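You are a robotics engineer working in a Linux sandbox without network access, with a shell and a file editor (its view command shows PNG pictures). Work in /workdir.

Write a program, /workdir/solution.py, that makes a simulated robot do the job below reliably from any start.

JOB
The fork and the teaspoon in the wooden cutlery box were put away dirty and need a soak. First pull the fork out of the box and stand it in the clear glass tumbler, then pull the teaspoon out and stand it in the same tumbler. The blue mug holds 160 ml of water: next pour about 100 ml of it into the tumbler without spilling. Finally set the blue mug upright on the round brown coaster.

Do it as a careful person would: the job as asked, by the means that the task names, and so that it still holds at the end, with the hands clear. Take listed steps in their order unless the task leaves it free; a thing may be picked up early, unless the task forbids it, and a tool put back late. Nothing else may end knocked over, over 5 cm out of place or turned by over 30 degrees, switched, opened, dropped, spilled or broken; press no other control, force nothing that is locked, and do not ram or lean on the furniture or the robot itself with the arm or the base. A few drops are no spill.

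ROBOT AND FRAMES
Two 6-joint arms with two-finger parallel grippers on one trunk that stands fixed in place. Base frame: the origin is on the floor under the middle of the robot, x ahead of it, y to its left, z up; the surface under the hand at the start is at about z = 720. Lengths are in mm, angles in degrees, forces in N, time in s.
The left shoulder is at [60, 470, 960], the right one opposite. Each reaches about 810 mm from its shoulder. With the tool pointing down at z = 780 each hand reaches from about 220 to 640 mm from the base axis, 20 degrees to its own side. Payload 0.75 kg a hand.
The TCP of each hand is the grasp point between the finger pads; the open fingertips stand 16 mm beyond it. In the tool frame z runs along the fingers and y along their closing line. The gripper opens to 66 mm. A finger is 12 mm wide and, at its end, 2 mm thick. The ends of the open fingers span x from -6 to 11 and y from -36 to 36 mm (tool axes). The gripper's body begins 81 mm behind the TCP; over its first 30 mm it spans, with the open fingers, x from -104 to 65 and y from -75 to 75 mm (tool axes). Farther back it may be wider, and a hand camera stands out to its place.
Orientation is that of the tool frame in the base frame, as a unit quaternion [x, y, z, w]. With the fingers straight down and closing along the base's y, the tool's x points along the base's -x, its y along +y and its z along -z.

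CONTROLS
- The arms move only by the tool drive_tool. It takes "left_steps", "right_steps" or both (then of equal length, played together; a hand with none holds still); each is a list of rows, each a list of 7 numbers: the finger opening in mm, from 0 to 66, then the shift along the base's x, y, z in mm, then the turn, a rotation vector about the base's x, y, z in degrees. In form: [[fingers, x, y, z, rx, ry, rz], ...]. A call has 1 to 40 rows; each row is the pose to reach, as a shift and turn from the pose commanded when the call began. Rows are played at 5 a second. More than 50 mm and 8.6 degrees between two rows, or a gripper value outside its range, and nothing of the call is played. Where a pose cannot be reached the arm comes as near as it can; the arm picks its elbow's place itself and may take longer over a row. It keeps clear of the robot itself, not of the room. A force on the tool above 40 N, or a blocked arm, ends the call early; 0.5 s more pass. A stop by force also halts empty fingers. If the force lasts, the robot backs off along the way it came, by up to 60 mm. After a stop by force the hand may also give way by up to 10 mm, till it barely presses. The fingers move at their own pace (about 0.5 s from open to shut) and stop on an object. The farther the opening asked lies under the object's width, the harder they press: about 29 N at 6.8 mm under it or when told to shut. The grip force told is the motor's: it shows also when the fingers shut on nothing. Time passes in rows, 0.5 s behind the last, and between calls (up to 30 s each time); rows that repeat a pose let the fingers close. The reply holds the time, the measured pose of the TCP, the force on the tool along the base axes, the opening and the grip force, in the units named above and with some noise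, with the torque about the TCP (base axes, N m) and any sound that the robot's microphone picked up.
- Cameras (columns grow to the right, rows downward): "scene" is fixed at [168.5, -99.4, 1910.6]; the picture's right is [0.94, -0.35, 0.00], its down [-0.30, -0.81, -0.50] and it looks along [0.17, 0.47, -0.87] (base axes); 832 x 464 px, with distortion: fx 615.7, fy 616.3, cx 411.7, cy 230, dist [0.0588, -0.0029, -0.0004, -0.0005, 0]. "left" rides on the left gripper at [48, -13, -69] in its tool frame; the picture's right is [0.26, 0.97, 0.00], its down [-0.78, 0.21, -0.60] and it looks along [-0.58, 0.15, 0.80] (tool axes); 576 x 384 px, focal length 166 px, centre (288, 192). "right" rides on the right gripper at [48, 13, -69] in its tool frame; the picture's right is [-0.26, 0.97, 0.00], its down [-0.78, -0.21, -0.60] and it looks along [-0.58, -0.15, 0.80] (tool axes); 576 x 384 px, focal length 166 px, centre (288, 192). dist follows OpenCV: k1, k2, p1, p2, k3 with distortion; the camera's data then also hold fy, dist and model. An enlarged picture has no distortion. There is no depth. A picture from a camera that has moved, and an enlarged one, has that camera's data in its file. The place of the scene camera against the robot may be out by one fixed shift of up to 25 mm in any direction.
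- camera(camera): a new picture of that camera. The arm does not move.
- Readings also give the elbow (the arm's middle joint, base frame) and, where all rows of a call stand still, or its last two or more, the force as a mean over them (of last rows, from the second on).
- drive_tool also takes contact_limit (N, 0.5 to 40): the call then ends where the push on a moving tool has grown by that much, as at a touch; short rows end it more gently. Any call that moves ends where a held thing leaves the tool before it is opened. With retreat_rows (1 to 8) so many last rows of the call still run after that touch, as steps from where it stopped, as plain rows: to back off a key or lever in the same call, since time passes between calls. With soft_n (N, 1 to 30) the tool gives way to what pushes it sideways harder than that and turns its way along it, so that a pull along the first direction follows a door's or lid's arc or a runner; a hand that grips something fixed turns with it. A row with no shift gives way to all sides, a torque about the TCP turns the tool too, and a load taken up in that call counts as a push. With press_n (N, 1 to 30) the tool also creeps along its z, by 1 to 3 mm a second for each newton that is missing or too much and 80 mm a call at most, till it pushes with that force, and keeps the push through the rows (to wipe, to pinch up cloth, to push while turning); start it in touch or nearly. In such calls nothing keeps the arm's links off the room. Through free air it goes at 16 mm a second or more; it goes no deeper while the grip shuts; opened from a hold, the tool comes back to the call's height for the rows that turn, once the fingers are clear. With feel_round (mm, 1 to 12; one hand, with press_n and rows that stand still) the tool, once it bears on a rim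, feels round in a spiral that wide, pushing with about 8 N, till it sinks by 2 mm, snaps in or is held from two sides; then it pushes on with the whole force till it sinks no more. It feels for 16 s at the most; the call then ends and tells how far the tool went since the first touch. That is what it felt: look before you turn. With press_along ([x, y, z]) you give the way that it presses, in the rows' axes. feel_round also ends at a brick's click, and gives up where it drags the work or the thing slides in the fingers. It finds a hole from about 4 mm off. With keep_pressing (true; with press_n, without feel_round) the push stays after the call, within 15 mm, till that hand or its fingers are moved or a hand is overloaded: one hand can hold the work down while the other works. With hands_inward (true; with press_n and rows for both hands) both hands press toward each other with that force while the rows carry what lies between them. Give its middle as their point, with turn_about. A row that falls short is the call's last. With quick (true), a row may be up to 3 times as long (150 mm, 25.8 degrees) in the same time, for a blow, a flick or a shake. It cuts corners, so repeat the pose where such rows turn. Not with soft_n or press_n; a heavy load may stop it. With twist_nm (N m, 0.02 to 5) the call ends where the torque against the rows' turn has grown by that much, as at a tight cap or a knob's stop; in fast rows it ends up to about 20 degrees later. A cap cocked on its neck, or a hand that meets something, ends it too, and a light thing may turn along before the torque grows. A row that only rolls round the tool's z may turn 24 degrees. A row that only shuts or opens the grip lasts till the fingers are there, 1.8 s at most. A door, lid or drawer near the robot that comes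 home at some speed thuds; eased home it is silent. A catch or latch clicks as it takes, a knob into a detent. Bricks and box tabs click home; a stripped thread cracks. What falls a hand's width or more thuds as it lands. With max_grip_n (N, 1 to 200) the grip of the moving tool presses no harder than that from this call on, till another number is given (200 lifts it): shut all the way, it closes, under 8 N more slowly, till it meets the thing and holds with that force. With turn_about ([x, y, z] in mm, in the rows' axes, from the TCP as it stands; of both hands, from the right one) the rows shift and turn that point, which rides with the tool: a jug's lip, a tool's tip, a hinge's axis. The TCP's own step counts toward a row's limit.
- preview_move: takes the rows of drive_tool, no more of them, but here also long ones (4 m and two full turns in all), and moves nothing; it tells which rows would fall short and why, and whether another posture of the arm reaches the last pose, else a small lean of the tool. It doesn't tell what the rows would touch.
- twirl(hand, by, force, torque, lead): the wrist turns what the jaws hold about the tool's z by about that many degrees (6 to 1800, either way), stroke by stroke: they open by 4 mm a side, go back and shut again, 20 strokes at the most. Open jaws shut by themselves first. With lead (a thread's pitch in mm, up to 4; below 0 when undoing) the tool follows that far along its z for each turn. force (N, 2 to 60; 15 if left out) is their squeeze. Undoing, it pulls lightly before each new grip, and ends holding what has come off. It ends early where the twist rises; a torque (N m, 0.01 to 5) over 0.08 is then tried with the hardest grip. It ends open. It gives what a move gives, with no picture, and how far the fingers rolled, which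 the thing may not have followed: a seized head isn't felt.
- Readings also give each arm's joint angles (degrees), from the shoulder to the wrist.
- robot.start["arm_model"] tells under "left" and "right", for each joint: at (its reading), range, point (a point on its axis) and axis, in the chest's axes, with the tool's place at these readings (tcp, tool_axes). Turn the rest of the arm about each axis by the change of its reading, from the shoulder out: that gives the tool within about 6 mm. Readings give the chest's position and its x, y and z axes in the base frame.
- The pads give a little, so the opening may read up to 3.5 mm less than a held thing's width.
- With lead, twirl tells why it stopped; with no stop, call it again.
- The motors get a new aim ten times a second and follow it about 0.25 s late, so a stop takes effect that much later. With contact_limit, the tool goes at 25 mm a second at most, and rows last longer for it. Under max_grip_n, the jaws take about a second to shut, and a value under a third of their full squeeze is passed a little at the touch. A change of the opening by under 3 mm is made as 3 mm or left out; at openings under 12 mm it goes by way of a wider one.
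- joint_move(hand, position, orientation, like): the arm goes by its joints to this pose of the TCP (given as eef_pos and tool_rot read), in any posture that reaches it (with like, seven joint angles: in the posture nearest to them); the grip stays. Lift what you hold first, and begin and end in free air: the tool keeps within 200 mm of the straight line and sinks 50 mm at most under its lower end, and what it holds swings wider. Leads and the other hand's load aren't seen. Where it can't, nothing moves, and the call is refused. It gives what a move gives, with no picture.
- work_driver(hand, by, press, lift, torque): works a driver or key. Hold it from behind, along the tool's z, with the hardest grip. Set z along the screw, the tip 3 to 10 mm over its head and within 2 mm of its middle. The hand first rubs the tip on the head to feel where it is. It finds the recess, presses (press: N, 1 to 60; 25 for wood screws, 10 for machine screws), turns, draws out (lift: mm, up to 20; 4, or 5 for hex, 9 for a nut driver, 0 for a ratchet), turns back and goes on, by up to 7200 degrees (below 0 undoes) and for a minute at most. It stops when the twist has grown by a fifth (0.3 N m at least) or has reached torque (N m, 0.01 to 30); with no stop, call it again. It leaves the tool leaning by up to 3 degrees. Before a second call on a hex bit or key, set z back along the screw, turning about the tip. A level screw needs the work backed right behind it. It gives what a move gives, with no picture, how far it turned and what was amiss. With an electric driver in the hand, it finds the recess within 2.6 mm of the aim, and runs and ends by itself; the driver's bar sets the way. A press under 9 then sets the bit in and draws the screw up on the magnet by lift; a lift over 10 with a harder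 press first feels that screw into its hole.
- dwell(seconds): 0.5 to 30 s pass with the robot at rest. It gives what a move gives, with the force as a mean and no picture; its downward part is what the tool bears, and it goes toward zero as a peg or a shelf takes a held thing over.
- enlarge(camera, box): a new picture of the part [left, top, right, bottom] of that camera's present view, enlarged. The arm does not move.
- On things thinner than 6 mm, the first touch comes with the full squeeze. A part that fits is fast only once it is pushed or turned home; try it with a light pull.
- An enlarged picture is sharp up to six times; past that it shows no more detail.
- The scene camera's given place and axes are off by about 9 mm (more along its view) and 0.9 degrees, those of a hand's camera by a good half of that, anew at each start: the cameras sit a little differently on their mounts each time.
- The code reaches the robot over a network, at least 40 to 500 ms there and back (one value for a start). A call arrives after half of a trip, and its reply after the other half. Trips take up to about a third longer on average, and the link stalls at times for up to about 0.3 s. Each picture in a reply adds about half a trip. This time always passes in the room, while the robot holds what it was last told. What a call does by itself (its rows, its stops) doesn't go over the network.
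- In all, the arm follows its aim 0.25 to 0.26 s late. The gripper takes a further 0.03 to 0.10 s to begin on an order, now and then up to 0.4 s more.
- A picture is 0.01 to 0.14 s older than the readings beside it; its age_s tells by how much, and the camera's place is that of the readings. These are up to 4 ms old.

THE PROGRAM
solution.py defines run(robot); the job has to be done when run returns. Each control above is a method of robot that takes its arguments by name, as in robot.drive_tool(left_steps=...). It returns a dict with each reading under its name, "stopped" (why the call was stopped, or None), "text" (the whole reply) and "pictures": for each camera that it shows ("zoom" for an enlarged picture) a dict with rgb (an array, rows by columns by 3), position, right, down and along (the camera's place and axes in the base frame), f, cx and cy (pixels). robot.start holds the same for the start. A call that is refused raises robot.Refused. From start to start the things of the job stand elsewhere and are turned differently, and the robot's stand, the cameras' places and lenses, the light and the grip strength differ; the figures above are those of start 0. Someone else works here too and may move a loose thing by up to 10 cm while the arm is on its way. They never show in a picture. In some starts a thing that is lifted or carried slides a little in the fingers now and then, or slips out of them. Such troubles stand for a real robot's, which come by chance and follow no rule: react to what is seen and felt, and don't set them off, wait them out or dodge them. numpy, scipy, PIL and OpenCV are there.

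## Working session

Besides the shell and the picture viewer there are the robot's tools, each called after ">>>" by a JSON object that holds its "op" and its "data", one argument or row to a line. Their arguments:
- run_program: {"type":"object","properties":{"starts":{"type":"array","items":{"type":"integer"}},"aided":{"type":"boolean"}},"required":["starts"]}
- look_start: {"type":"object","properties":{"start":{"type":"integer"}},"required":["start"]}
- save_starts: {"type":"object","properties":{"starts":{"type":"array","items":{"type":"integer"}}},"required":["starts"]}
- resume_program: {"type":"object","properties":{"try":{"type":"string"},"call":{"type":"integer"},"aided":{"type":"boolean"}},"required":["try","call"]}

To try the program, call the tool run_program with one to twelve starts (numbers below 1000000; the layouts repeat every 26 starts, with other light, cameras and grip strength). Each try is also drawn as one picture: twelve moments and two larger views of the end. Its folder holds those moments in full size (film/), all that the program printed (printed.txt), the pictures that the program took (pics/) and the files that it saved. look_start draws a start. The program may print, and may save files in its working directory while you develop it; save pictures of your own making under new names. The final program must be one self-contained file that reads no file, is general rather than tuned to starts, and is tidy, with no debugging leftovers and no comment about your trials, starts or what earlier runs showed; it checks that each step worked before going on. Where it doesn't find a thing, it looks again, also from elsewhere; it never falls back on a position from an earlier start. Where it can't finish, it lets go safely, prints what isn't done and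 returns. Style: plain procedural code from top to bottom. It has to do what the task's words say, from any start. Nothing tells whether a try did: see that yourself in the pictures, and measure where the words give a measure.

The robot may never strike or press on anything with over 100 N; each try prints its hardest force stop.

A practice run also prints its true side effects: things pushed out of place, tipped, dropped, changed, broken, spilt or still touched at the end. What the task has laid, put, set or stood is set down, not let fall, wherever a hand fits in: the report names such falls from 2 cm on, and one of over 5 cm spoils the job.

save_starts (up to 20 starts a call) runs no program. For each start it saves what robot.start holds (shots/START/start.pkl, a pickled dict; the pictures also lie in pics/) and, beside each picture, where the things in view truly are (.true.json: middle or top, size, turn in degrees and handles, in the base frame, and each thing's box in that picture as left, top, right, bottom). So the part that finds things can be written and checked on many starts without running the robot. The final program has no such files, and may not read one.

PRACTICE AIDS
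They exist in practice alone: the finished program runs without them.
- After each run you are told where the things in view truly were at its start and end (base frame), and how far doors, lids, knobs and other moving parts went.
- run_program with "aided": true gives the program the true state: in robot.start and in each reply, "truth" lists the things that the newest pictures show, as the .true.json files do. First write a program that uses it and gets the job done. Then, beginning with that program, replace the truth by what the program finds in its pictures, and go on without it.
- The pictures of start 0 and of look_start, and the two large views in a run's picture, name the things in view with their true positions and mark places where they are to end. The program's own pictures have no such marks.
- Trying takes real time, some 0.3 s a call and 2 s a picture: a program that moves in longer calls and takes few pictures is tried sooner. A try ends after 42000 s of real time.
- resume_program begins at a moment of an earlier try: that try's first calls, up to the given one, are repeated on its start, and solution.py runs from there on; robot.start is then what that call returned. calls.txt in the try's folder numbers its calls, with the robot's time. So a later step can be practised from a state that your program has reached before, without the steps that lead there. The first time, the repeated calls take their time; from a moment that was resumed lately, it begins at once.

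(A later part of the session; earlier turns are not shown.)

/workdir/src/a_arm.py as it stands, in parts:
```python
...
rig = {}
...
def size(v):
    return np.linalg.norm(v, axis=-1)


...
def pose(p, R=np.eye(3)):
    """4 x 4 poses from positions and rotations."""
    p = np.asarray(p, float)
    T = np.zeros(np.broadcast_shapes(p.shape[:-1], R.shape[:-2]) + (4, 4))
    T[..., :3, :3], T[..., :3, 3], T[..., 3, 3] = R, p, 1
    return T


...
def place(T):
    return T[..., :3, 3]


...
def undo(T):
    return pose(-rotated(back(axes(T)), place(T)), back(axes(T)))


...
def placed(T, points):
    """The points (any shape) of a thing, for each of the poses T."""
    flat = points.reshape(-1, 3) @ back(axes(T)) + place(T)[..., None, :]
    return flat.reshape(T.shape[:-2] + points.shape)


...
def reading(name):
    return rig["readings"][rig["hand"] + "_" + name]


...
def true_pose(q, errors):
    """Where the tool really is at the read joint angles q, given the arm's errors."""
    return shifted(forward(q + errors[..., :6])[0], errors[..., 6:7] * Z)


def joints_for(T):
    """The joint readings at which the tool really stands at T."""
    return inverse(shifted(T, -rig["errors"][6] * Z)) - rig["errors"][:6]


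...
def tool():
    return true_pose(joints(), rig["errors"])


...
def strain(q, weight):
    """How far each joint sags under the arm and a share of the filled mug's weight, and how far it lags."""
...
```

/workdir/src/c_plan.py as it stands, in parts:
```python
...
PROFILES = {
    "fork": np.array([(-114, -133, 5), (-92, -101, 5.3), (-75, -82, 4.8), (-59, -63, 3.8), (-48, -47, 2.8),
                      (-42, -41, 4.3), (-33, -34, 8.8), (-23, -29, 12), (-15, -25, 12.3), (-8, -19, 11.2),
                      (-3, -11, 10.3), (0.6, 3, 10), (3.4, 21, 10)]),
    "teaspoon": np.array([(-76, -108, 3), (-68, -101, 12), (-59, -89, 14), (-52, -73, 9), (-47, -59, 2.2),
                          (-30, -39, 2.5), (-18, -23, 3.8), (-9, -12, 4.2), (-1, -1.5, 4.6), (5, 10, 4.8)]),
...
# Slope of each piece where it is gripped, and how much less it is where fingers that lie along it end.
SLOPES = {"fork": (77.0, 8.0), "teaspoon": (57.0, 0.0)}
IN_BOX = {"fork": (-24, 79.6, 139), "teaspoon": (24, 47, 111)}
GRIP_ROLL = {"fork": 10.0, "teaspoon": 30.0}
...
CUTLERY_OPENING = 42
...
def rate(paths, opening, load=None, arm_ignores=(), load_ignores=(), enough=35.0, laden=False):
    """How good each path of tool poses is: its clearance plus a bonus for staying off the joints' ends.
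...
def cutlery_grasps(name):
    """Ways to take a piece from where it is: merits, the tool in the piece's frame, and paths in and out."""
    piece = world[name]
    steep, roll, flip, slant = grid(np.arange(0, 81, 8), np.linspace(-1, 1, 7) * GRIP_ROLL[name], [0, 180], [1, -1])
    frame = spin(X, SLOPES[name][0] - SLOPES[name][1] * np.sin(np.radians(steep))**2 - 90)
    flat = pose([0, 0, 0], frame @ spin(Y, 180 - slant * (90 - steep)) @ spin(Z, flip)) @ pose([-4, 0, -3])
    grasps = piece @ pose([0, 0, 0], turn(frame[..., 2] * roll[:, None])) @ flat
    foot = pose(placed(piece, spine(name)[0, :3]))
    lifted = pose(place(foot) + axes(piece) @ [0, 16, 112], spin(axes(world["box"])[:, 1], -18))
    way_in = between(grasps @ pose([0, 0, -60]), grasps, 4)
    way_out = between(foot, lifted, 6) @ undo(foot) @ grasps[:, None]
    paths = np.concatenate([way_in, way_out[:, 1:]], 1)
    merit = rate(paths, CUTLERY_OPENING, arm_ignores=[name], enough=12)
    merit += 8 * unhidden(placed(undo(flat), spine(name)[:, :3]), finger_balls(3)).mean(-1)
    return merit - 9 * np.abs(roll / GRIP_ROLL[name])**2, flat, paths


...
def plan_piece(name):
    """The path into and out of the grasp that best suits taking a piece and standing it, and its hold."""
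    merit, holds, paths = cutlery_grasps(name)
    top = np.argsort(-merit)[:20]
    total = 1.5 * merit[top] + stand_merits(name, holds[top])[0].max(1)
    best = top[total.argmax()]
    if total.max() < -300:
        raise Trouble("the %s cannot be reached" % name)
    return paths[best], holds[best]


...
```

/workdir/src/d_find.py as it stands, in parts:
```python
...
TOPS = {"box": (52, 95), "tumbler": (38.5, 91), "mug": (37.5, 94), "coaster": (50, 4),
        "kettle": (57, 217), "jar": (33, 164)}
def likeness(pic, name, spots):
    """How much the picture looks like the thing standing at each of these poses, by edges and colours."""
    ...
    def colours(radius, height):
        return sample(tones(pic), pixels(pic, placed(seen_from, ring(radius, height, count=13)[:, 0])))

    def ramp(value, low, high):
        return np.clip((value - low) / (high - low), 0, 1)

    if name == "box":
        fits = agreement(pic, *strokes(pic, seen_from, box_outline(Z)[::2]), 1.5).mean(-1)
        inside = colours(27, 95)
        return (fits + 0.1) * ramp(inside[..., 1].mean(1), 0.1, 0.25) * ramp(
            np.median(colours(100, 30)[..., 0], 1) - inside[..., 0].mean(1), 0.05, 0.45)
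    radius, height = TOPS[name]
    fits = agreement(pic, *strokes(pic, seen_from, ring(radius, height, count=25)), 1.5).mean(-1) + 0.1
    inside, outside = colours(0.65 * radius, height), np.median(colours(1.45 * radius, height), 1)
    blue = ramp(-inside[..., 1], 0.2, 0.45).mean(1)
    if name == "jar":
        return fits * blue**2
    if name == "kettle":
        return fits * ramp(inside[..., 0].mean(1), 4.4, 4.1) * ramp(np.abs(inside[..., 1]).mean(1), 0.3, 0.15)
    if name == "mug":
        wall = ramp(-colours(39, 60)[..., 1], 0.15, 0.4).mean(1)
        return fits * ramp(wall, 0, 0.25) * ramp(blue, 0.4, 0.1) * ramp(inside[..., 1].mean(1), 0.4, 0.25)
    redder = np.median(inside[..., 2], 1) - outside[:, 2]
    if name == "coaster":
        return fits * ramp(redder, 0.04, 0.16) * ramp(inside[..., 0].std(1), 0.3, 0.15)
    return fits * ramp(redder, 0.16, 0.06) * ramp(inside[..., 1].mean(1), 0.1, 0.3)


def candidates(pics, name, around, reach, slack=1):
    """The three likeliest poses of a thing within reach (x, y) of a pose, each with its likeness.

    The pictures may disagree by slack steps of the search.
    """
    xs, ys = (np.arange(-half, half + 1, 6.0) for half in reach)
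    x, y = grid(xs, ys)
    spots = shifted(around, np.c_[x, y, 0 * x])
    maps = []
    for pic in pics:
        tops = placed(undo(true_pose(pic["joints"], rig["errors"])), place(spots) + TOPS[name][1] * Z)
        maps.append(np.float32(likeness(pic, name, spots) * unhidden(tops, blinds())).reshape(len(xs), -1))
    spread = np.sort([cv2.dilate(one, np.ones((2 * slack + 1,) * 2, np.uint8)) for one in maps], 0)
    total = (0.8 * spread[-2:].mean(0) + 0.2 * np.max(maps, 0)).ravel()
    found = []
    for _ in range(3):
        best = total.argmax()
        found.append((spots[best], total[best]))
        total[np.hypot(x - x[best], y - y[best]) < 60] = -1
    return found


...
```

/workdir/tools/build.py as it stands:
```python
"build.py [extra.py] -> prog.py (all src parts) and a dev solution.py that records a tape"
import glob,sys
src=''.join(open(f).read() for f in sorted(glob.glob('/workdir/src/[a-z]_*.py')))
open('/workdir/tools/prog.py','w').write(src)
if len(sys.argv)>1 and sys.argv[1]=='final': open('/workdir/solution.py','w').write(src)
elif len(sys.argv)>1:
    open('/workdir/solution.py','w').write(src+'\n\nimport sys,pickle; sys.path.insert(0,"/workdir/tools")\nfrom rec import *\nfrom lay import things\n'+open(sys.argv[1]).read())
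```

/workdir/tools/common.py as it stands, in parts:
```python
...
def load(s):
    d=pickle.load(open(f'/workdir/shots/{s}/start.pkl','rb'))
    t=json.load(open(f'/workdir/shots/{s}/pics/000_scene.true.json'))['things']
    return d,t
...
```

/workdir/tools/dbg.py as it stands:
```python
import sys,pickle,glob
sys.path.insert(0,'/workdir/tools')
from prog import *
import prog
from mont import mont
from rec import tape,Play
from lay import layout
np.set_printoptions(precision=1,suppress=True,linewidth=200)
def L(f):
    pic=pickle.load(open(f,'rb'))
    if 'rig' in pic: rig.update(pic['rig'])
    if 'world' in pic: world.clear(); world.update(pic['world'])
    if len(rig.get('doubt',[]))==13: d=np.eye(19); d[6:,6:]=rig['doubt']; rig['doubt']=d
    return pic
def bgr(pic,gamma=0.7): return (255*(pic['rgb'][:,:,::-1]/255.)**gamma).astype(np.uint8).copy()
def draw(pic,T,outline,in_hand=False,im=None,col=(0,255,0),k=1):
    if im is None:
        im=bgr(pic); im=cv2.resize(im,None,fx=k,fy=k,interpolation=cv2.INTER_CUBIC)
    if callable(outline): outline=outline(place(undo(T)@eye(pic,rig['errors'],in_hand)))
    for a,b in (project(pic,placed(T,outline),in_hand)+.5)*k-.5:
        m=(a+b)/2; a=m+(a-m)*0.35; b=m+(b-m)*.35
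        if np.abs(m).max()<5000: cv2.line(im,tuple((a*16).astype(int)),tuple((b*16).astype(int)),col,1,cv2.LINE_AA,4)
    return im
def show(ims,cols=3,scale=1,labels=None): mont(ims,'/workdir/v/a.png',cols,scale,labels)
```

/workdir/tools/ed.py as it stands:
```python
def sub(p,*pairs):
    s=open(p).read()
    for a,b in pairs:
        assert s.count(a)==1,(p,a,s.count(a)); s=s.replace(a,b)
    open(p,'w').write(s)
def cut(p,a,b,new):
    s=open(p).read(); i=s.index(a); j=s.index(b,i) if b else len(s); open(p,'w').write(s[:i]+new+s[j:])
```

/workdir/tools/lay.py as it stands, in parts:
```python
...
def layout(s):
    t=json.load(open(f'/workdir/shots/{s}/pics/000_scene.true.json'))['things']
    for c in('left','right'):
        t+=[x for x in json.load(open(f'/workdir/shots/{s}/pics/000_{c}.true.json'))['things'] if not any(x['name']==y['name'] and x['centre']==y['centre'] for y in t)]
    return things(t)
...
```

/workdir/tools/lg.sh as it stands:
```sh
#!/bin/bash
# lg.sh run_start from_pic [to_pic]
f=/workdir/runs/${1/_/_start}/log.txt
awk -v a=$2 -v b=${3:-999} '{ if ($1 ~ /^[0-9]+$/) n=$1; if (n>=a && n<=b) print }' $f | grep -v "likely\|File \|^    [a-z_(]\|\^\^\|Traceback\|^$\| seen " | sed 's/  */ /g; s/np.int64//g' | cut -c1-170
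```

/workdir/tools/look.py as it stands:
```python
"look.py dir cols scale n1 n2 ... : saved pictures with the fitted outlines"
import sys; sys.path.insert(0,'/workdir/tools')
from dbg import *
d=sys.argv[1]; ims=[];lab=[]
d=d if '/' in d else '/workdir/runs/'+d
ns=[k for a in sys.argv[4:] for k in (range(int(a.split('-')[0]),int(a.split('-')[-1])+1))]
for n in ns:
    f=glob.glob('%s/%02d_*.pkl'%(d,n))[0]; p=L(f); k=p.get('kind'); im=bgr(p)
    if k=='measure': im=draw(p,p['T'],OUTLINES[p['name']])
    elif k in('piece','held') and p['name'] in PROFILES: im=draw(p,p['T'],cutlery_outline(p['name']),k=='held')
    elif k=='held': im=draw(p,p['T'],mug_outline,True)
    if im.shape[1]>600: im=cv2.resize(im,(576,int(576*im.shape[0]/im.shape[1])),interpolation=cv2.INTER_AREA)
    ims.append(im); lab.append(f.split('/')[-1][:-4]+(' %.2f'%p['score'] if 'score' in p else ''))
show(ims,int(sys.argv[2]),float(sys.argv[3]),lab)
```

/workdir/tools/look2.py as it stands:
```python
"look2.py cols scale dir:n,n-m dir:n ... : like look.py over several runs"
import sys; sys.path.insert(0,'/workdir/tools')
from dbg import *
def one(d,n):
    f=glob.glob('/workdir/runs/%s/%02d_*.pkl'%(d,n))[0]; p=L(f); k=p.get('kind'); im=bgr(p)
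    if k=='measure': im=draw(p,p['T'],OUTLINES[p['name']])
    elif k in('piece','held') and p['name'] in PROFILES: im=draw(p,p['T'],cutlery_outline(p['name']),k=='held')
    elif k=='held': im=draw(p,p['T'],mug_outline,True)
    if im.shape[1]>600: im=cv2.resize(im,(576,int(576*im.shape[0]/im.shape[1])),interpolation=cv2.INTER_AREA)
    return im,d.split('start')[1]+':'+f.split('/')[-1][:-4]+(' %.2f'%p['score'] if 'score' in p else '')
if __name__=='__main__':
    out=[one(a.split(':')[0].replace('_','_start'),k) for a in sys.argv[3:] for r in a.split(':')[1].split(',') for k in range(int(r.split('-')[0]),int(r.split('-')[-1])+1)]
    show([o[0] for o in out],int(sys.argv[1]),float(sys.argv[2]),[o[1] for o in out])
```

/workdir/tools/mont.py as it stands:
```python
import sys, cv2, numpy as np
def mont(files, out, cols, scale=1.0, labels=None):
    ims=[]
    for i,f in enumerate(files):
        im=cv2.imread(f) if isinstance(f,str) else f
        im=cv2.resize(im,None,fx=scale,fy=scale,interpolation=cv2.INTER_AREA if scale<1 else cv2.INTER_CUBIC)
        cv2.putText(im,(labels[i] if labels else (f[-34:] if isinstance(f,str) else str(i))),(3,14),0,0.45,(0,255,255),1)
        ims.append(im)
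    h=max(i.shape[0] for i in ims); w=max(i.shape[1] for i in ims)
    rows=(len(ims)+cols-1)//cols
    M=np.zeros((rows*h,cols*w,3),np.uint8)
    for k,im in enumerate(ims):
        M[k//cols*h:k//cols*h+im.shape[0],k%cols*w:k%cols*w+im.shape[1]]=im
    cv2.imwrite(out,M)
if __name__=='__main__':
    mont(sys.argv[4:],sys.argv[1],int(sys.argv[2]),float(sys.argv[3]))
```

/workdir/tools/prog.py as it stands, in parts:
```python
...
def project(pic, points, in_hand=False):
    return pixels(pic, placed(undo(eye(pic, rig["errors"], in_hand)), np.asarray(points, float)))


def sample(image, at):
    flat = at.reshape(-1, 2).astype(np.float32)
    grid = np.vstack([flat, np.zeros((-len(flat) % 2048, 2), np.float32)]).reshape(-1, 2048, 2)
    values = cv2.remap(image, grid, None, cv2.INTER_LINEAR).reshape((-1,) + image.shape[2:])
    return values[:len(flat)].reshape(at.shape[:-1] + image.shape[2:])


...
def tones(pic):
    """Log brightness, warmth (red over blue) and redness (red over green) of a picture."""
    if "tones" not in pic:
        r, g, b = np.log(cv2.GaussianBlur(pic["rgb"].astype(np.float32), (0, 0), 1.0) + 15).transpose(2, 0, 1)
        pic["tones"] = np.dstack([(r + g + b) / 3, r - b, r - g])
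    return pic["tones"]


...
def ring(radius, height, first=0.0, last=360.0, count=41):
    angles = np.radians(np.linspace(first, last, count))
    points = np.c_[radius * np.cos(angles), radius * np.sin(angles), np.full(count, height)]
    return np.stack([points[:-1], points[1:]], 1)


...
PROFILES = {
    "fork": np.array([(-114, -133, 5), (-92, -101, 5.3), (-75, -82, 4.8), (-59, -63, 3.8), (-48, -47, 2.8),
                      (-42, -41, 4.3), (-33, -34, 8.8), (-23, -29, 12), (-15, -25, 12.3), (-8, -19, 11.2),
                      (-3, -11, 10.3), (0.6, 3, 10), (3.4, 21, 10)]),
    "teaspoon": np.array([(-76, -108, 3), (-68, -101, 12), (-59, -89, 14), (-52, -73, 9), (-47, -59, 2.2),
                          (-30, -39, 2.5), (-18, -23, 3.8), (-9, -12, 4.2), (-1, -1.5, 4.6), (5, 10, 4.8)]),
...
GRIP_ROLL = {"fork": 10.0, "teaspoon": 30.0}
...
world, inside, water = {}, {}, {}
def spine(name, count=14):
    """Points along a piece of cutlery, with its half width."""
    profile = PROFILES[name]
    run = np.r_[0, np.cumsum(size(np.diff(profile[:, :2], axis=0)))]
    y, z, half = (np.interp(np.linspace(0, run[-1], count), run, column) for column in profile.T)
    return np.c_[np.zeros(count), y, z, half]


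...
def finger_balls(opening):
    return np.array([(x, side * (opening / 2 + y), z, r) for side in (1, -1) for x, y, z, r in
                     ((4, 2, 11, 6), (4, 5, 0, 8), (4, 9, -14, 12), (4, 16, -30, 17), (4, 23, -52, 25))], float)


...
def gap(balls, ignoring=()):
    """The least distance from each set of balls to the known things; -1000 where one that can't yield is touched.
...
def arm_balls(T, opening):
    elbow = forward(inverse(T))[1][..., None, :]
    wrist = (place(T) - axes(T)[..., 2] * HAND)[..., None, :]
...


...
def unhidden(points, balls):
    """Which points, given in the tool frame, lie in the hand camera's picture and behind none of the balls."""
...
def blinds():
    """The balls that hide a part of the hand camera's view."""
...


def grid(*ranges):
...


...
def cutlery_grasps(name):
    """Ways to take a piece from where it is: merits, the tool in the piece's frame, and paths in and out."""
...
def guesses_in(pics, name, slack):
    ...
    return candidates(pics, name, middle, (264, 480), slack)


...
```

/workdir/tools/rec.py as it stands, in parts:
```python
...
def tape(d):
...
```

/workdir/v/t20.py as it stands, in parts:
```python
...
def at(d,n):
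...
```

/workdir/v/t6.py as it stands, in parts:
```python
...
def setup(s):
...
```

```bash
cd /workdir && cat > v/t25.py <<'E'
"thing's true centre in the (corrected) tool frame over calls"
import sys; sys.path.insert(0,'v')
from t20 import *
d,pic,name,a,b=sys.argv[1:6]
at(d,int(pic)); t=tape('runs/'+d)
for i in range(int(a),min(int(b)+1,len(t))):
    n,k,r=t[i]
    if n!='drive_tool': continue
    rig['readings']=r
    for x in r.get('truth',[]):
        if x['name']==name and size(x['centre']-place(tool()))<140: print(i,place(tool()),placed(undo(tool()),np.array(x['centre'])),x['centre'],x['yaw'],'w',reading('grip_width'),reading('finger_force'),np.array(reading('force')).round())
E
python3 v/t25.py 031_start50 20 fork 67 85;  python3 v/t25.py 031_start27 18 fork 56 73; tools/lg.sh 031_50 18 24
```

```text
67 [ 611.9 -106.4  860.3] [-59.2  33.2  32.2] [609.0, -156.0, 804.0] 90.0 w 41.9 0.2 [-17. -16.   5.]
68 [ 611.2 -107.1  857.3] [-56.3  33.1  31.3] [609.0, -156.0, 804.0] 90.0 w 41.9 0.1 [5. 3. 3.]
69 [ 612.1 -107.4  858.2] [-57.2  30.2  30.2] [609.0, -155.0, 805.0] 89.0 w 4.2 33.3 [2. 2. 5.]
70 [569.7 -89.2 951.8] [-61.8  21.9  27. ] [578.0, -128.0, 893.0] 107.0 w 3.2 32.9 [ 8.  8. -6.]
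73 [ 348.  -166.   985.7] [-63.7  30.8  29.4] [341.0, -98.0, 951.0] -90.0 w 3.2 33.2 [-0.  1.  7.]
76 [ 316.1 -194.  1003. ] [-65.1  26.2  27.6] [315.0, -154.0, 939.0] -94.0 w 3.2 32.4 [3. 1. 7.]
79 [ 318.5 -180.2  922.6] [-67.5  22.3  24.5] [314.0, -136.0, 862.0] -89.0 w 3.5 32.8 [-4. -9.  6.]
80 [ 322.7 -178.7  892. ] [-68.2  25.6   8.3] [303.0, -140.0, 833.0] -69.0 w 2.9 32.7 [ -6. -10.   7.]
57 [581.5 -21.3 860.2] [-63.4  27.   13. ] [577.0, -63.0, 804.0] 90.0 w 42.2 0.0 [-15. -19.   7.]
58 [583.1 -20.1 860.9] [-63.7  26.4  11.9] [578.0, -62.0, 805.0] 90.0 w 2.7 32.8 [-7. -9.  6.]
59 [538.5  -4.2 952.3] [-65.2  23.   11.1] [549.0, -43.0, 895.0] 111.0 w 2.4 32.8 [10. 15. -8.]
62 [ 156.8 -122.4  977.2] [-66.2  43.9  21.2] [132.0, -47.0, 956.0] -78.0 w 2.0 33.8 [ 1. -1.  7.]
65 [ 228.  -243.4  999.9] [-67.4  37.5  12.7] [238.0, -208.0, 931.0] -117.0 w 2.0 33.6 [0. 2. 6.]
68 [ 237.8 -231.9  918.2] [-66.3  38.1  13.6] [248.0, -198.0, 849.0] -118.0 w 2.0 32.5 [-1.  1.  6.]
69 [ 240.4 -227.4  893.9] [-65.6  38.4  13.3] [250.0, -194.0, 825.0] -118.0 w 2.0 32.7 [ -3. -10.   4.]
73 [ 241.1 -226.5  893.4] [-68.9  49.7  26.9] [254.0, -201.0, 809.0] -110.0 w 36.0 0.0 [ -2. -11.   4.]
 18 c64 t110 measure box 0.51 [ 635.7 -184.1 720.1] moved [-2.3 -1.1 0.2] [0.6 0.5 0.8] [-0.4 0.2 -1.6 -0.3 -0.2 0.1]
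 19 c64 t110 grasp fork [ 45.4 52.5 64.3 -69.1 46.1 -99.9] steep 32.0
 19 c66 t112 piece fork 0.56 [ 614.2 -106.5 859.3] moved [ 1.3 -1.2 0.2] [ 1.3 -0.1 0.5] 
 20 c68 t117 slid [ 0.5 -0.2 -0.4]
 TRUTH c70 teaspoon [ 656. -170. 784.] -> [ 653. -166. 784.] -93.0
 TRUTH c70 cutlery box [ 632. -180. 767.] -> [ 627. -176. 767.] -91.0
 20 c70 t122 lifted 3.2 32.9
 20 c72 t123 held fork 0.15 [3.4 0.1 2.1] moved [-1.1 -0.1 0. ] [ 2.9 -2.1 -0.6] 
 21 c75 t131 measure tumbler 0.67 [ 341.9 -120.6 723.6] moved [ 0.1 3.2 -0. ] [ 0.7 -0.1 -0. ] 
 22 c78 t136 held fork 0.22 [-0.3 -1.3 0.6] moved [-4.3 0.6 -2.7] [ 6.3 1.7 -2.7] 
 23 c78 t136 stand fork ((17), (3)) [ 73.3 16.4 139. -105.8 61.3 31.2]
 23 c80 t142 slid [ 1. -0.3 -1.6]
 23 c80 t142 snap down [ 322.7 -178.7 892. ] w 2.9
 TRUTH c84 fork [ 303. -140. 833.] -> [ 314. -155. 731.] -24.0
```

```bash
cd /workdir && cat > v/t26.py <<'E'
import sys; sys.path.insert(0,'tools')
from dbg import *
ims=[];lab=[]
for f in sorted(glob.glob('runs/031_start*/*_down.pkl')):
    n=int(f.split('/')[-1][:2]); g=f.replace('%02d_down'%n,'%02d_scene'%(n+1)); p=pickle.load(open(g,'rb'))
    ims.append(cv2.resize(bgr(p),(416,277),interpolation=cv2.INTER_AREA)); lab.append(g[14:-10]); print(g,np.round(p['position']),p['rgb'].shape,round(p['f']))
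show(ims,5,0.75,lab)
E
python3 v/t26.py | awk 'NR%2==0'
```

```text
runs/031_start26/42_scene.pkl [ 280.  169. 2308.] (461, 832, 3) 2031
runs/031_start27/34_scene.pkl [ -26. -118. 2003.] (461, 832, 3) 2034
runs/031_start29/34_scene.pkl [ 333.  139. 1694.] (461, 832, 3) 2034
runs/031_start30/35_scene.pkl [ 249. -271. 1732.] (461, 832, 3) 2036
runs/031_start34/34_scene.pkl [ 148.  -69. 1666.] (461, 832, 3) 1385
runs/031_start40/34_scene.pkl [ 142. -120. 1736.] (461, 832, 3) 1796
runs/031_start50/36_scene.pkl [ 148.  -34. 1705.] (461, 832, 3) 1539
runs/031_start51/34_scene.pkl [ 321. -220. 1648.] (461, 832, 3) 2034
```

View /workdir/v/a.png

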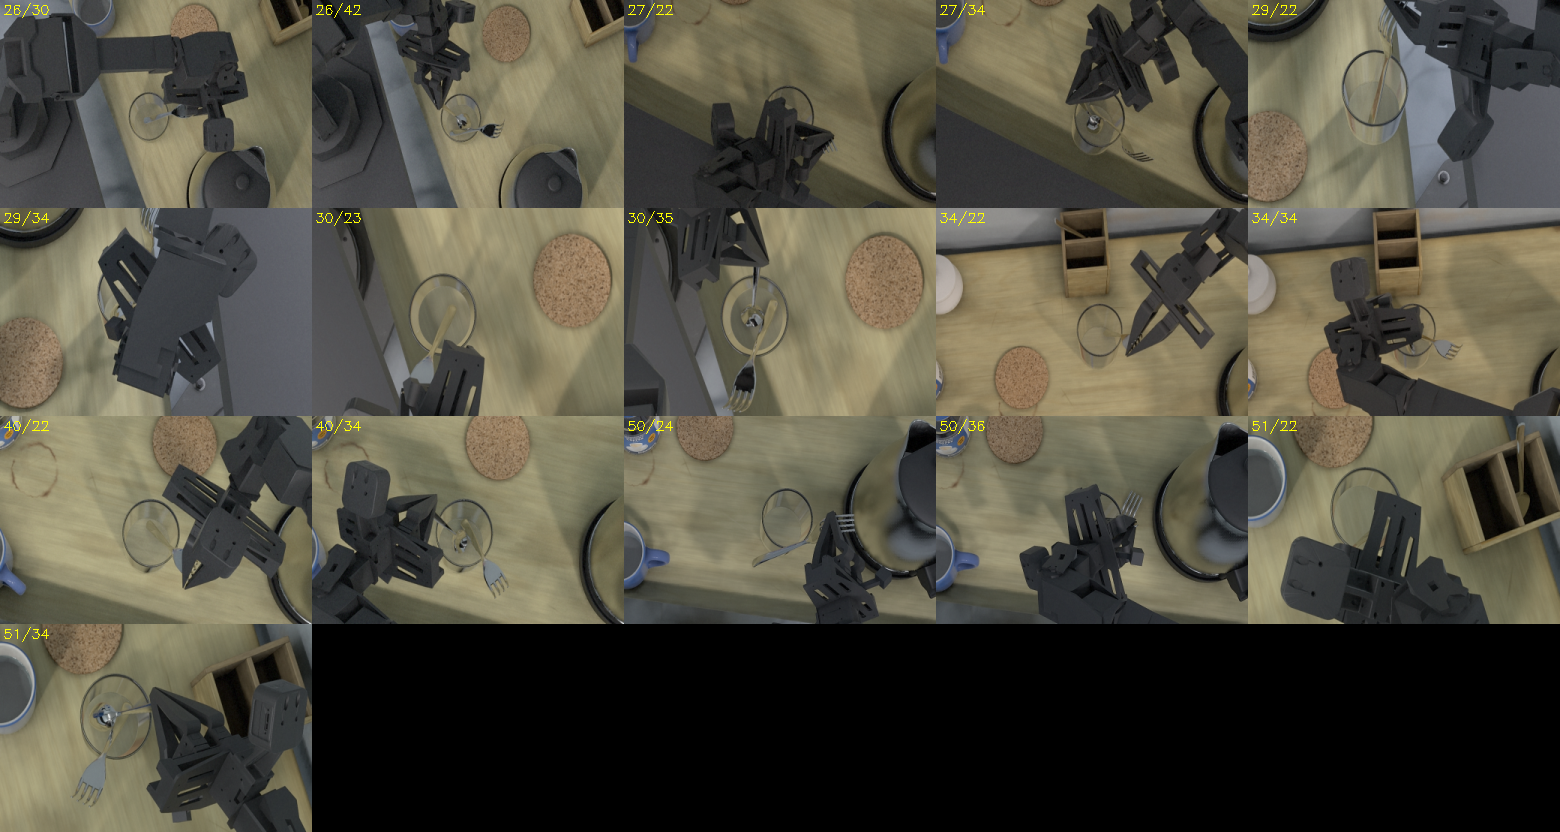

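```bash
cd /workdir && cat > v/t24.py <<'E'
import sys; sys.path.insert(0,'v')
from t6 import *
for s in map(int,sys.argv[1:]):
    setup(s)
    for n in PROFILES:
        merit,holds,paths=cutlery_grasps(n); vis=unhidden(placed(undo(holds), spine(n)[:, :3]), finger_balls(3)).mean(-1)
        steep, roll, flip, slant = grid(np.arange(0, 81, 8), np.linspace(-1, 1, 7) * GRIP_ROLL[n], [0, 180], [1, -1])
        q=joints_for(paths); cl=gap(arm_balls(paths,42),[n]).min(-1)
        print(s,n)
        for b in np.argsort(-merit+1e4*(vis<0.3))[:3]:
            print('   v%.2f g%5.0f steep %d roll %d'%(vis[b],merit[b],steep[b],roll[b]),'clear %.0f'%cl[b],q[b,3].round(),'min q3 %.0f q5 %.0f max q2 %.0f'%(q[b,:,2].min(),q[b,:,4].min(),q[b,:,1].max()))
        world.pop(n); inside.pop(n)
E
time python3 v/t24.py 1 3 5 24 8
```

```text
1 fork
   v0.43 g   16 steep 8 roll 3 clear 34 [ 56.  65.  53. -99.  55. 105.] min q3 53 q5 55 max q2 65
   v0.43 g   16 steep 16 roll 6 clear 33 [ 55.  61.  54. -89.  50.  95.] min q3 54 q5 50 max q2 61
   v0.43 g   15 steep 8 roll 6 clear 33 [  55.   62.   58. -103.   52.  108.] min q3 58 q5 52 max q2 62
1 teaspoon
   v0.43 g   -0 steep 16 roll 19 clear 0 [ 47.  62.  55. -84.  36.  68.] min q3 55 q5 36 max q2 62
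   v0.43 g   -2 steep 16 roll 30 clear 2 [ 44.  58.  60. -78.  25.  58.] min q3 60 q5 25 max q2 58
   v0.86 g -993 steep 56 roll 0 clear 7 [ 49.  77.  12. -46.  90.  39.] min q3 12 q5 90 max q2 77
3 fork
   v0.50 g   25 steep 24 roll 3 clear 34 [ 46.  56.  61. -82.  45.  89.] min q3 61 q5 45 max q2 56
   v0.43 g   25 steep 16 roll 3 clear 34 [ 46.  56.  66. -98.  46. 105.] min q3 66 q5 46 max q2 56
   v0.50 g   24 steep 24 roll 6 clear 33 [ 45.  54.  64. -83.  41.  89.] min q3 64 q5 41 max q2 54
3 teaspoon
   v0.43 g   15 steep 24 roll 30 clear 13 [ 35.  56.  59. -56.  24.  33.] min q3 59 q5 23 max q2 56
   v0.43 g   14 steep 24 roll 19 clear 9 [ 38.  59.  57. -72.  33.  53.] min q3 57 q5 33 max q2 59
   v0.43 g    8 steep 24 roll 9 clear 5 [ 41.  63.  51. -78.  43.  62.] min q3 51 q5 43 max q2 63
5 fork
   v0.50 g   27 steep 24 roll 3 clear 34 [ 49.  54.  64. -85.  42.  91.] min q3 64 q5 42 max q2 54
   v0.50 g   26 steep 24 roll 0 clear 35 [ 50.  56.  61. -83.  46.  90.] min q3 61 q5 46 max q2 56
   v0.43 g   26 steep 16 roll 3 clear 34 [  49.   54.   69. -102.   44.  108.] min q3 69 q5 44 max q2 54
5 teaspoon
   v0.43 g   15 steep 24 roll 19 clear 9 [ 41.  58.  59. -73.  30.  53.] min q3 59 q5 30 max q2 58
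   v0.43 g   13 steep 24 roll 30 clear 13 [ 38.  55.  60. -55.  22.  30.] min q3 60 q5 21 max q2 55
   v0.43 g    9 steep 24 roll 9 clear 5 [ 44.  62.  54. -80.  40.  64.] min q3 54 q5 40 max q2 62
24 fork
   v0.50 g   29 steep 24 roll 3 clear 34 [ 46.  52.  69. -86.  45.  94.] min q3 69 q5 45 max q2 52
   v0.50 g   28 steep 24 roll 0 clear 35 [ 47.  54.  65. -84.  49.  94.] min q3 65 q5 49 max q2 54
   v0.43 g   28 steep 16 roll 3 clear 34 [  47.   53.   73. -101.   47.  110.] min q3 73 q5 47 max q2 53
24 teaspoon
   v0.43 g   18 steep 24 roll 19 clear 9 [ 38.  55.  65. -78.  31.  60.] min q3 65 q5 31 max q2 55
   v0.50 g   17 steep 32 roll 19 clear 17 [ 39.  57.  55. -59.  40.  41.] min q3 55 q5 40 max q2 57
   v0.43 g   14 steep 24 roll 30 clear 13 [ 35.  52.  67. -64.  22.  42.] min q3 67 q5 22 max q2 52
8 fork
   v0.50 g   27 steep 24 roll 3 clear 34 [ 51.  54.  65. -80.  54.  93.] min q3 65 q5 54 max q2 54
   v0.50 g   26 steep 24 roll 6 clear 33 [ 51.  52.  68. -82.  50.  94.] min q3 68 q5 50 max q2 52
   v0.50 g   26 steep 24 roll 0 clear 35 [ 52.  56.  61. -78.  58.  93.] min q3 61 q5 58 max q2 56
8 teaspoon
   v0.43 g   21 steep 24 roll 30 clear 13 [ 40.  50.  71. -70.  29.  54.] min q3 71 q5 29 max q2 50
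   v0.50 g   19 steep 32 roll 19 clear 17 [ 43.  56.  57. -61.  47.  49.] min q3 57 q5 47 max q2 56
   v0.43 g   19 steep 24 roll 19 clear 9 [ 43.  54.  67. -77.  40.  65.] min q3 67 q5 40 max q2 54
real	0m0.806s
user	0m0.940s
sys	0m0.042s
```

```bash
cd /workdir
python3 - <<'E'
import sys; sys.path.insert(0,'tools')
from ed import *
p='src/c_plan.py'
cut(p,'    "fork": np.array([(-114','    "teaspoon": np','''    "fork": np.array([(-114.8, -137, 5), (-92.8, -105, 5.3), (-75.8, -86, 4.8), (-59.8, -67, 3.8), (-48.8, -51, 2.8),
                      (-42.8, -45, 4.3), (-33.8, -38, 8.8), (-23.8, -33, 12), (-15.8, -29, 12.3), (-8.8, -23, 11.2),
                      (-3.8, -15, 10.3), (-0.2, -1, 10), (2.6, 17, 10)]),
''')
sub(p,('"fork": (77.0, 8.0)','"fork": (78.0, 6.0)'),('(-24, 79.6, 139)','(-24, 80.4, 143)'),('[0, 16, 112]','[0, 14, 118]'),
('''    merit = rate(paths, CUTLERY_OPENING, arm_ignores=[name], enough=12)
    merit += 8 * unhidden(placed(undo(flat), spine(name)[:, :3]), finger_balls(3)).mean(-1)
    return merit - 9 * np.abs(roll / GRIP_ROLL[name])**2, flat, paths''','''    seen = unhidden(placed(undo(flat), spine(name)[:, :3]), finger_balls(3)).mean(-1)
    merit = rate(paths, CUTLERY_OPENING, arm_ignores=[name], enough=12) * (1 + 4 * np.minimum(seen, 0.4))
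    return merit + 20 * seen - 14 * np.abs(roll / GRIP_ROLL[name])**2, flat, paths'''),
('total = 1.5 * merit[top] +','total = merit[top] +'),
('''the tool in the piece's frame, and paths in and out."""''','''the tool in the piece's frame, and paths in and out.

    Holds in which the hand's camera sees the piece count for more.
    """'''))
E
python3 tools/build.py; tools/lg.sh 031_37 1 | head -40; grep likely runs/031_start37/log.txt; python3 tools/look2.py 3 0.8 031_37:2-7
```

```text
 1 c26 t43 hand [0.9599999785423279, 0.8899999856948853, 0.6000000238418579]
 8 c29 t51 measure box 0.69 [ 550.7 -295.9 720. ] moved [ 24.7 -21.9 -0. ] [ 0. 0. -2.8] [ 0. 0.1 -1.7 1.8 -1.3 1.2]
 9 c32 t58 measure box 0.74 [ 542. -310.6 720. ] moved [ -8. -15. 0.] [ 0. 0. -3.5] [ 0.1 -0. -1.8 2.8 2. 0.8]
 10 c35 t64 measure box 0.70 [ 542.2 -312.5 720. ] moved [ 0.4 -1.9 0. ] [-0. 0. -0.] [ 0.1 -0.1 -1.9 2.9 2.1 0.5]
 11 c38 t71 measure box 0.69 [ 539.2 -309.9 720. ] moved [-3.3 2.2 0. ] [ 0. 0.1 -0.6] [ 0.1 -0.4 -1.6 3.4 2.5 0.3]
 12 c41 t80 measure coaster 0.74 [ 399. -233. 722.5] moved [-1. -1. 2.5] [-0.4 -0.5 0. ] 
 13 c44 t86 measure mug 0.86 [257. -15.8 724.8] moved [-5. -5.8 4.8] [ 0.3 -0.1 0. ] 
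 14 c47 t93 measure tumbler 0.22 [ 503.7 -307.2 721.3] moved [31.7 2.8 1.3] [-0.5 -0.1 0. ] 
 15 c52 t100 measure tumbler 0.20 [ 498.6 -301.5 721.3] moved [-3.4 2.5 1.3] [ 0.5 0.1 -0. ] 
 16 c57 t107 measure tumbler 0.17 [ 485.7 -383. 720.5] moved [7.7 5. 0.5] [ 0.1 -0. 0. ] 
 17 c62 t114 measure tumbler 0.11 [ 468.4 -392.3 720.6] moved [ 20.4 -22.3 0.6] [-0. 0.2 0. ] 
 18 c67 t119 measure tumbler 0.07 [ 432.1 -470.8 721.7] moved [ 8.1 -16.8 1.7] [ 0.1 -0.7 -0. ] 
 19 c72 t126 measure tumbler 0.10 [ 373.5 -504.3 719.6] moved [-8.5 -2.3 -0.4] [-0.3 -0.5 -0. ] 
 20 c77 t132 measure tumbler 0.09 [ 476.9 -418.5 719.5] moved [-7.1 11.5 -0.5] [-0.1 -0.2 -0. ] 
 21 c82 t138 measure tumbler 0.08 [ 454.7 -479.6 718.8] moved [ -5.3 -13.6 -1.2] [ 0.2 0.1 -0. ] 
<run_path>.Trouble: the tumbler was not found
cpu 11
 12 c38 t71 likely kettle [ 232. -370.  720.] 0.45
 12 c38 t71 likely jar [412.  32. 720.] 0.86
 12 c38 t71 likely mug [262. -10. 720.] 1.04
 12 c38 t71 likely tumbler [ 472. -310.  720.] 0.58
 12 c38 t71 likely coaster [ 400. -232.  720.] 0.97
```

View /workdir/v/a.png

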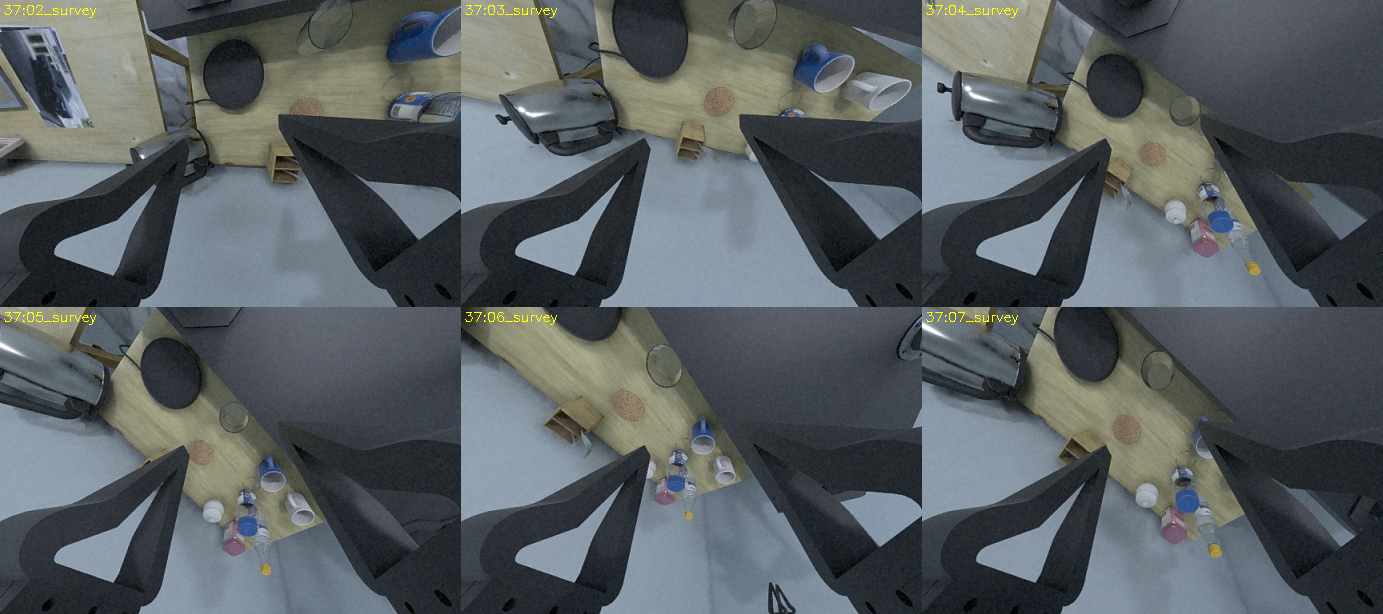

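```bash
cd /workdir && cat > v/t27.py <<'E'
"benchmark of the coarse search: true score / best false score"
import sys,re; sys.path.insert(0,'v')
from t20 import *
ds=sys.argv[1:] or [d.split('/')[1] for d in sorted(glob.glob('runs/0[23]*_start*')) if glob.glob(d+'/07_survey.pkl') and glob.glob(d+'/*measure_coaster.pkl') and d[5:8]>='024']
for d in ds:
    s=int(d.split('start')[1])%26; W=layout(s); W['jar']=W.get('coffee jar')
    if s==24: W['kettle']=(378,-316,0)
    pics=[L(f) for f in sorted(glob.glob('runs/%s/*_survey.pkl'%d))[-7:]]
    n=int(sorted(glob.glob('runs/%s/[0-9][0-9]_measure_coaster.pkl'%d))[0].split('/')[-1][:2]); at(d,n-1); out=d
    world['wall']=world['box']
    for name in ("mug","coaster","tumbler","kettle","jar"):
        g=guesses_in(pics,name,1); t=np.array(W[name][:2]) if W.get(name) else np.array([9e3,0])
        ok=[size(place(T)[:2]-t)<30 for T,_ in g]
        out+=' | %s %.2f/%.2f'%(name[:3],max([0]+[v for (T,v),o in zip(g,ok) if o]),max([0]+[v for (T,v),o in zip(g,ok) if not o]))
    print(out)
E
python3 - <<'E'
import sys; sys.path.insert(0,'tools')
from ed import *
p='src/d_find.py'
sub(p,('''    maps = []
    for pic in pics:
        tops = placed(undo(true_pose(pic["joints"], rig["errors"])), place(spots) + TOPS[name][1] * Z)
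        maps.append(np.float32(likeness(pic, name, spots) * unhidden(tops, blinds())).reshape(len(xs), -1))
    spread = np.sort([cv2.dilate(one, np.ones((2 * slack + 1,) * 2, np.uint8)) for one in maps], 0)
    total = (0.8 * spread[-2:].mean(0) + 0.2 * np.max(maps, 0)).ravel()
''','''    total, views = 0, 0
    for pic in pics:
        tops = placed(undo(true_pose(pic["joints"], rig["errors"])), place(spots) + TOPS[name][1] * Z)
        seen = unhidden(tops, blinds())
        one = np.float32(likeness(pic, name, spots) * seen).reshape(len(xs), -1)
        total += (0.2 * one + 0.8 * cv2.dilate(one, np.ones((2 * slack + 1,) * 2, np.uint8))).ravel() * seen
        views += seen
    total /= np.maximum(views, (len(pics) + 1) // 2)
'''),
('''    return fits * ramp(redder, 0.16, 0.06) * ramp(inside[..., 1].mean(1), 0.1, 0.3)''','''    return fits * ramp(redder, 0.16, 0.06) * ramp(np.median(inside[..., 1], 1), 0.05, 0.25)'''),
('''    inside, outside = colours(0.65 * radius, height), np.median(colours(1.45 * radius, height), 1)''','''    inside, outside = colours(0.65 * radius, height), np.quantile(colours(1.45 * radius, height), 0.7, 1)'''))
E
python3 tools/build.py; time python3 v/t27.py
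```

```text
024_start0 | mug 0.44/0.22 | coa 0.82/0.14 | tum 1.03/0.57 | ket 0.68/0.29 | jar 0.00/0.35
024_start3 | mug 0.72/0.21 | coa 0.59/0.04 | tum 1.01/0.59 | ket 0.67/0.24 | jar 0.74/0.20
024_start9 | mug 0.76/0.31 | coa 0.91/0.13 | tum 0.91/0.51 | ket 0.63/0.26 | jar 0.78/0.07
029_start0 | mug 0.48/0.23 | coa 0.83/0.14 | tum 1.04/0.54 | ket 0.66/0.30 | jar 0.00/0.39
029_start1 | mug 0.68/0.46 | coa 0.86/0.05 | tum 0.85/0.49 | ket 0.67/0.29 | jar 0.76/0.26
029_start11 | mug 0.94/0.38 | coa 0.83/0.45 | tum 0.90/0.52 | ket 0.00/0.32 | jar 0.00/0.81
029_start2 | mug 0.90/0.28 | coa 0.85/0.09 | tum 0.96/0.51 | ket 0.62/0.24 | jar 0.65/0.05
029_start5 | mug 0.56/0.20 | coa 0.76/0.04 | tum 0.95/0.53 | ket 0.60/0.26 | jar 0.71/0.23
029_start8 | mug 0.79/0.22 | coa 0.69/0.07 | tum 0.64/0.40 | ket 0.66/0.23 | jar 0.66/0.10
031_start26 | mug 0.50/0.34 | coa 0.80/0.09 | tum 1.04/0.49 | ket 0.60/0.29 | jar 0.00/0.40
031_start27 | mug 0.82/0.32 | coa 0.79/0.05 | tum 1.02/0.47 | ket 0.63/0.26 | jar 0.74/0.23
031_start29 | mug 0.81/0.49 | coa 0.78/0.05 | tum 1.00/0.45 | ket 0.64/0.23 | jar 0.77/0.27
031_start30 | mug 0.84/0.31 | coa 0.73/0.09 | tum 1.00/0.45 | ket 0.59/0.22 | jar 0.00/0.62
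031_start31 | mug 0.64/0.36 | coa 0.76/0.05 | tum 1.04/0.43 | ket 0.65/0.25 | jar 0.76/0.22
031_start34 | mug 0.96/0.32 | coa 0.85/0.10 | tum 0.72/0.50 | ket 0.64/0.25 | jar 0.72/0.11
031_start37 | mug 0.76/0.38 | coa 0.80/0.48 | tum 0.00/0.49 | ket 0.00/0.31 | jar 0.00/0.82
031_start40 | mug 0.68/0.30 | coa 0.70/0.07 | tum 1.06/0.51 | ket 0.63/0.29 | jar 0.78/0.12
031_start50 | mug 0.67/0.29 | coa 0.88/0.04 | tum 1.05/0.50 | ket 0.73/0.26 | jar 0.74/0.22
031_start51 | mug 0.74/0.28 | coa 0.57/0.06 | tum 0.90/0.48 | ket 0.63/0.25 | jar 0.61/0.06
real	0m37.336s
user	0m38.608s
sys	0m1.686s
```

```bash
cd /workdir && cat > v/t28.py <<'E'
import sys,re; sys.path.insert(0,'v')
from t20 import *
for d in ('031_start37','029_start8','031_start34','031_start27'):
    pics=[L(f) for f in sorted(glob.glob('runs/%s/*_survey.pkl'%d))[-7:]]; at(d,11); W=layout(int(d[9:])%26)
    for pic in pics[1:6:2]:
        o=''
        for n in('tumbler','coaster','mug','white'):
            r,h=TOPS.get(n,TOPS['mug']); T=pose([*W[n][:2],720])
            c=lambda r:np.median(sample(tones(pic),project(pic,placed(T,ring(r,h,count=13)[:,0]))),0)
            o+=' %s %s %s'%(n[:3],np.round(c(.65*r),2).astype(float).round(2).tolist(),np.round(c(1.45*r),2).astype(float).round(2).tolist() if n in('tumbler','coaster') else '')
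        print(d[9:],o)
E
python3 v/t28.py
```

```text
37  tum [4.18, 0.07, -0.05] [4.05, 0.12, -0.02] coa [4.04, 0.08, 0.03] [4.14, 0.07, -0.03] mug [4.09, -0.08, -0.03]  whi [0.0, 0.0, 0.0] 
37  tum [4.28, 0.09, -0.04] [4.21, 0.14, -0.05] coa [4.55, 0.38, 0.15] [4.77, 0.25, 0.01] mug [3.55, -0.18, -0.1]  whi [3.7, -0.19, -0.09] 
37  tum [4.36, 0.14, -0.03] [4.35, 0.16, -0.05] coa [4.61, 0.38, 0.15] [4.79, 0.25, -0.0] mug [4.66, -0.1, -0.06]  whi [4.81, -0.12, -0.06] 
8  tum [3.75, -0.02, -0.02] [3.73, -0.0, -0.02] coa [4.48, 0.51, 0.22] [4.51, 0.35, 0.05] mug [4.41, 0.01, 0.0]  whi [0.0, 0.0, 0.0] 
8  tum [4.53, 0.31, 0.04] [4.53, 0.36, 0.06] coa [4.49, 0.51, 0.22] [4.69, 0.37, 0.06] mug [3.47, -0.02, -0.03]  whi [3.45, -0.09, -0.05] 
8  tum [4.47, 0.32, 0.05] [4.48, 0.34, 0.04] coa [4.45, 0.51, 0.22] [4.61, 0.36, 0.06] mug [4.38, 0.01, -0.01]  whi [4.76, 0.01, 0.0] 
34  tum [4.03, 0.21, 0.06] [4.0, 0.2, 0.04] coa [4.37, 0.56, 0.25] [4.57, 0.41, 0.09] mug [4.35, 0.08, 0.04]  whi [0.0, 0.0, 0.0] 
34  tum [4.49, 0.38, 0.07] [4.46, 0.43, 0.09] coa [4.43, 0.57, 0.25] [4.63, 0.43, 0.1] mug [3.4, 0.04, 0.02]  whi [3.59, -0.01, -0.01] 
34  tum [4.4, 0.37, 0.08] [4.41, 0.41, 0.08] coa [4.32, 0.58, 0.25] [4.52, 0.42, 0.09] mug [4.3, 0.08, 0.03]  whi [4.65, 0.08, 0.04] 
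27  tum [4.4, 0.34, 0.06] [4.52, 0.31, 0.06] coa [3.74, 0.04, 0.02] [3.69, 0.04, 0.02] mug [0.0, 0.0, 0.0]  whi [0.0, 0.0, 0.0] 
27  tum [4.45, 0.35, 0.07] [4.56, 0.39, 0.08] coa [4.44, 0.57, 0.25] [4.64, 0.43, 0.09] mug [4.25, 0.05, 0.04]  whi [3.35, -0.04, -0.03] 
27  tum [4.4, 0.36, 0.08] [4.56, 0.42, 0.08] coa [4.36, 0.58, 0.24] [4.56, 0.42, 0.09] mug [4.35, 0.08, 0.04]  whi [4.63, 0.08, 0.04] 
```

```bash
cd /workdir && cat > v/t28.py <<'E'
import sys,re; sys.path.insert(0,'v')
from t20 import *
for d in [d.split('/')[1] for d in sorted(glob.glob('runs/029_start*')+glob.glob('runs/031_start*'))]:
    pics=[L(f) for f in sorted(glob.glob('runs/%s/*_survey.pkl'%d))[-7:]]; W=layout(int(d[9:])%26)
    n=int(sorted(glob.glob('runs/%s/[0-9][0-9]_measure_coaster.pkl'%d))[0].split('/')[-1][:2]); at(d,n-1)
    pic=pics[4]; o=''
    B=finger_balls(66)[[3,4,8,9],:3]; pts=np.concatenate([np.linspace(B[0],B[1],20),np.linspace(B[2],B[3],20)])
    f=np.mean([sample(cv2.blur(p['rgb'].astype(np.float32),(5,5)),project(p,pts,True)) for p in pics[:1]],0)
    h=pic['rgb'].shape[0]; g=np.r_[pics[0]['rgb'][-25:,:110].reshape(-1,3),pics[0]['rgb'][-25:,-110:].reshape(-1,3)].mean(0)
    fm=lambda c:'%3.0f %5.2f %5.2f'%(c.mean(),np.log(c[0]/c[2]),np.log(c[0]/c[1]))
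    o+='corner '+fm(g)
    for n in('tumbler','coaster','mug'):
        r,h=TOPS.get(n,TOPS['mug']); T=pose([*W[n][:2],720])
        o+=' | %s %s'%(n[:3],fm(np.median(sample(cv2.blur(pic['rgb'].astype(np.float32),(3,3)),project(pic,placed(T,ring(.65*r,h,count=13)[:,0]))),0)))
    print('%2s'%d[9:],o)
E
python3 v/t28.py 2>&1 | grep -v Warn
```

```text
  fm=lambda c:'%3.0f %5.2f %5.2f'%(c.mean(),np.log(c[0]/c[2]),np.log(c[0]/c[1]))
 0 corner  40 -0.02 -0.02 | tum  92  0.46  0.10 | coa  85  0.73  0.31 | mug   0   nan   nan
 1 corner  21 -0.27 -0.13 | tum  78  0.28  0.03 | coa  73  0.53  0.23 | mug  70 -0.15 -0.03
11 corner  30  0.02  0.02 | tum  66  0.37  0.07 | coa  94  0.71  0.31 | mug  85  0.11  0.05
 2 corner  23 -0.08 -0.04 | tum  86  0.32  0.05 | coa  78  0.60  0.24 | mug  81 -0.24 -0.09
 5 corner  41 -0.01 -0.03 | tum  72  0.48  0.09 | coa  66  0.69  0.26 | mug  78  0.11  0.06
 8 corner  27 -0.13 -0.08 | tum  78  0.33  0.03 | coa  80  0.61  0.25 | mug  72  0.00 -0.02
26 corner  21 -0.18 -0.09 | tum 102  0.31  0.04 | coa  95  0.58  0.25 | mug   0   nan   nan
27 corner  39 -0.05 -0.04 | tum  63  0.45  0.10 | coa  61  0.73  0.29 | mug  58  0.11  0.07
29 corner  36 -0.21 -0.12 | tum  85  0.27  0.03 | coa  85  0.53  0.23 | mug  96 -0.09 -0.01
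30 corner  42 -0.07 -0.03 | tum  71  0.36  0.07 | coa  79  0.66  0.29 | mug  68  0.06  0.04
31 corner  37 -0.19 -0.09 | tum  72  0.31  0.05 | coa  64  0.58  0.24 | mug  75 -0.04  0.01
34 corner  25 -0.00 -0.00 | tum  63  0.51  0.11 | coa  72  0.71  0.28 | mug  62  0.07  0.04
37 corner  29 -0.32 -0.17 | tum  60  0.12 -0.07 | coa  85  0.45  0.18 | mug  89 -0.13 -0.07
40 corner  20 -0.10 -0.07 | tum  78  0.38  0.06 | coa  62  0.63  0.25 | mug  67 -0.03  0.01
50 corner  32 -0.06 -0.01 | tum  88  0.40  0.09 | coa  84  0.66  0.31 | mug  78 -0.01  0.05
51 corner  22 -0.17 -0.09 | tum  67  0.31  0.02 | coa  69  0.57  0.23 | mug  74 -0.21 -0.06
```

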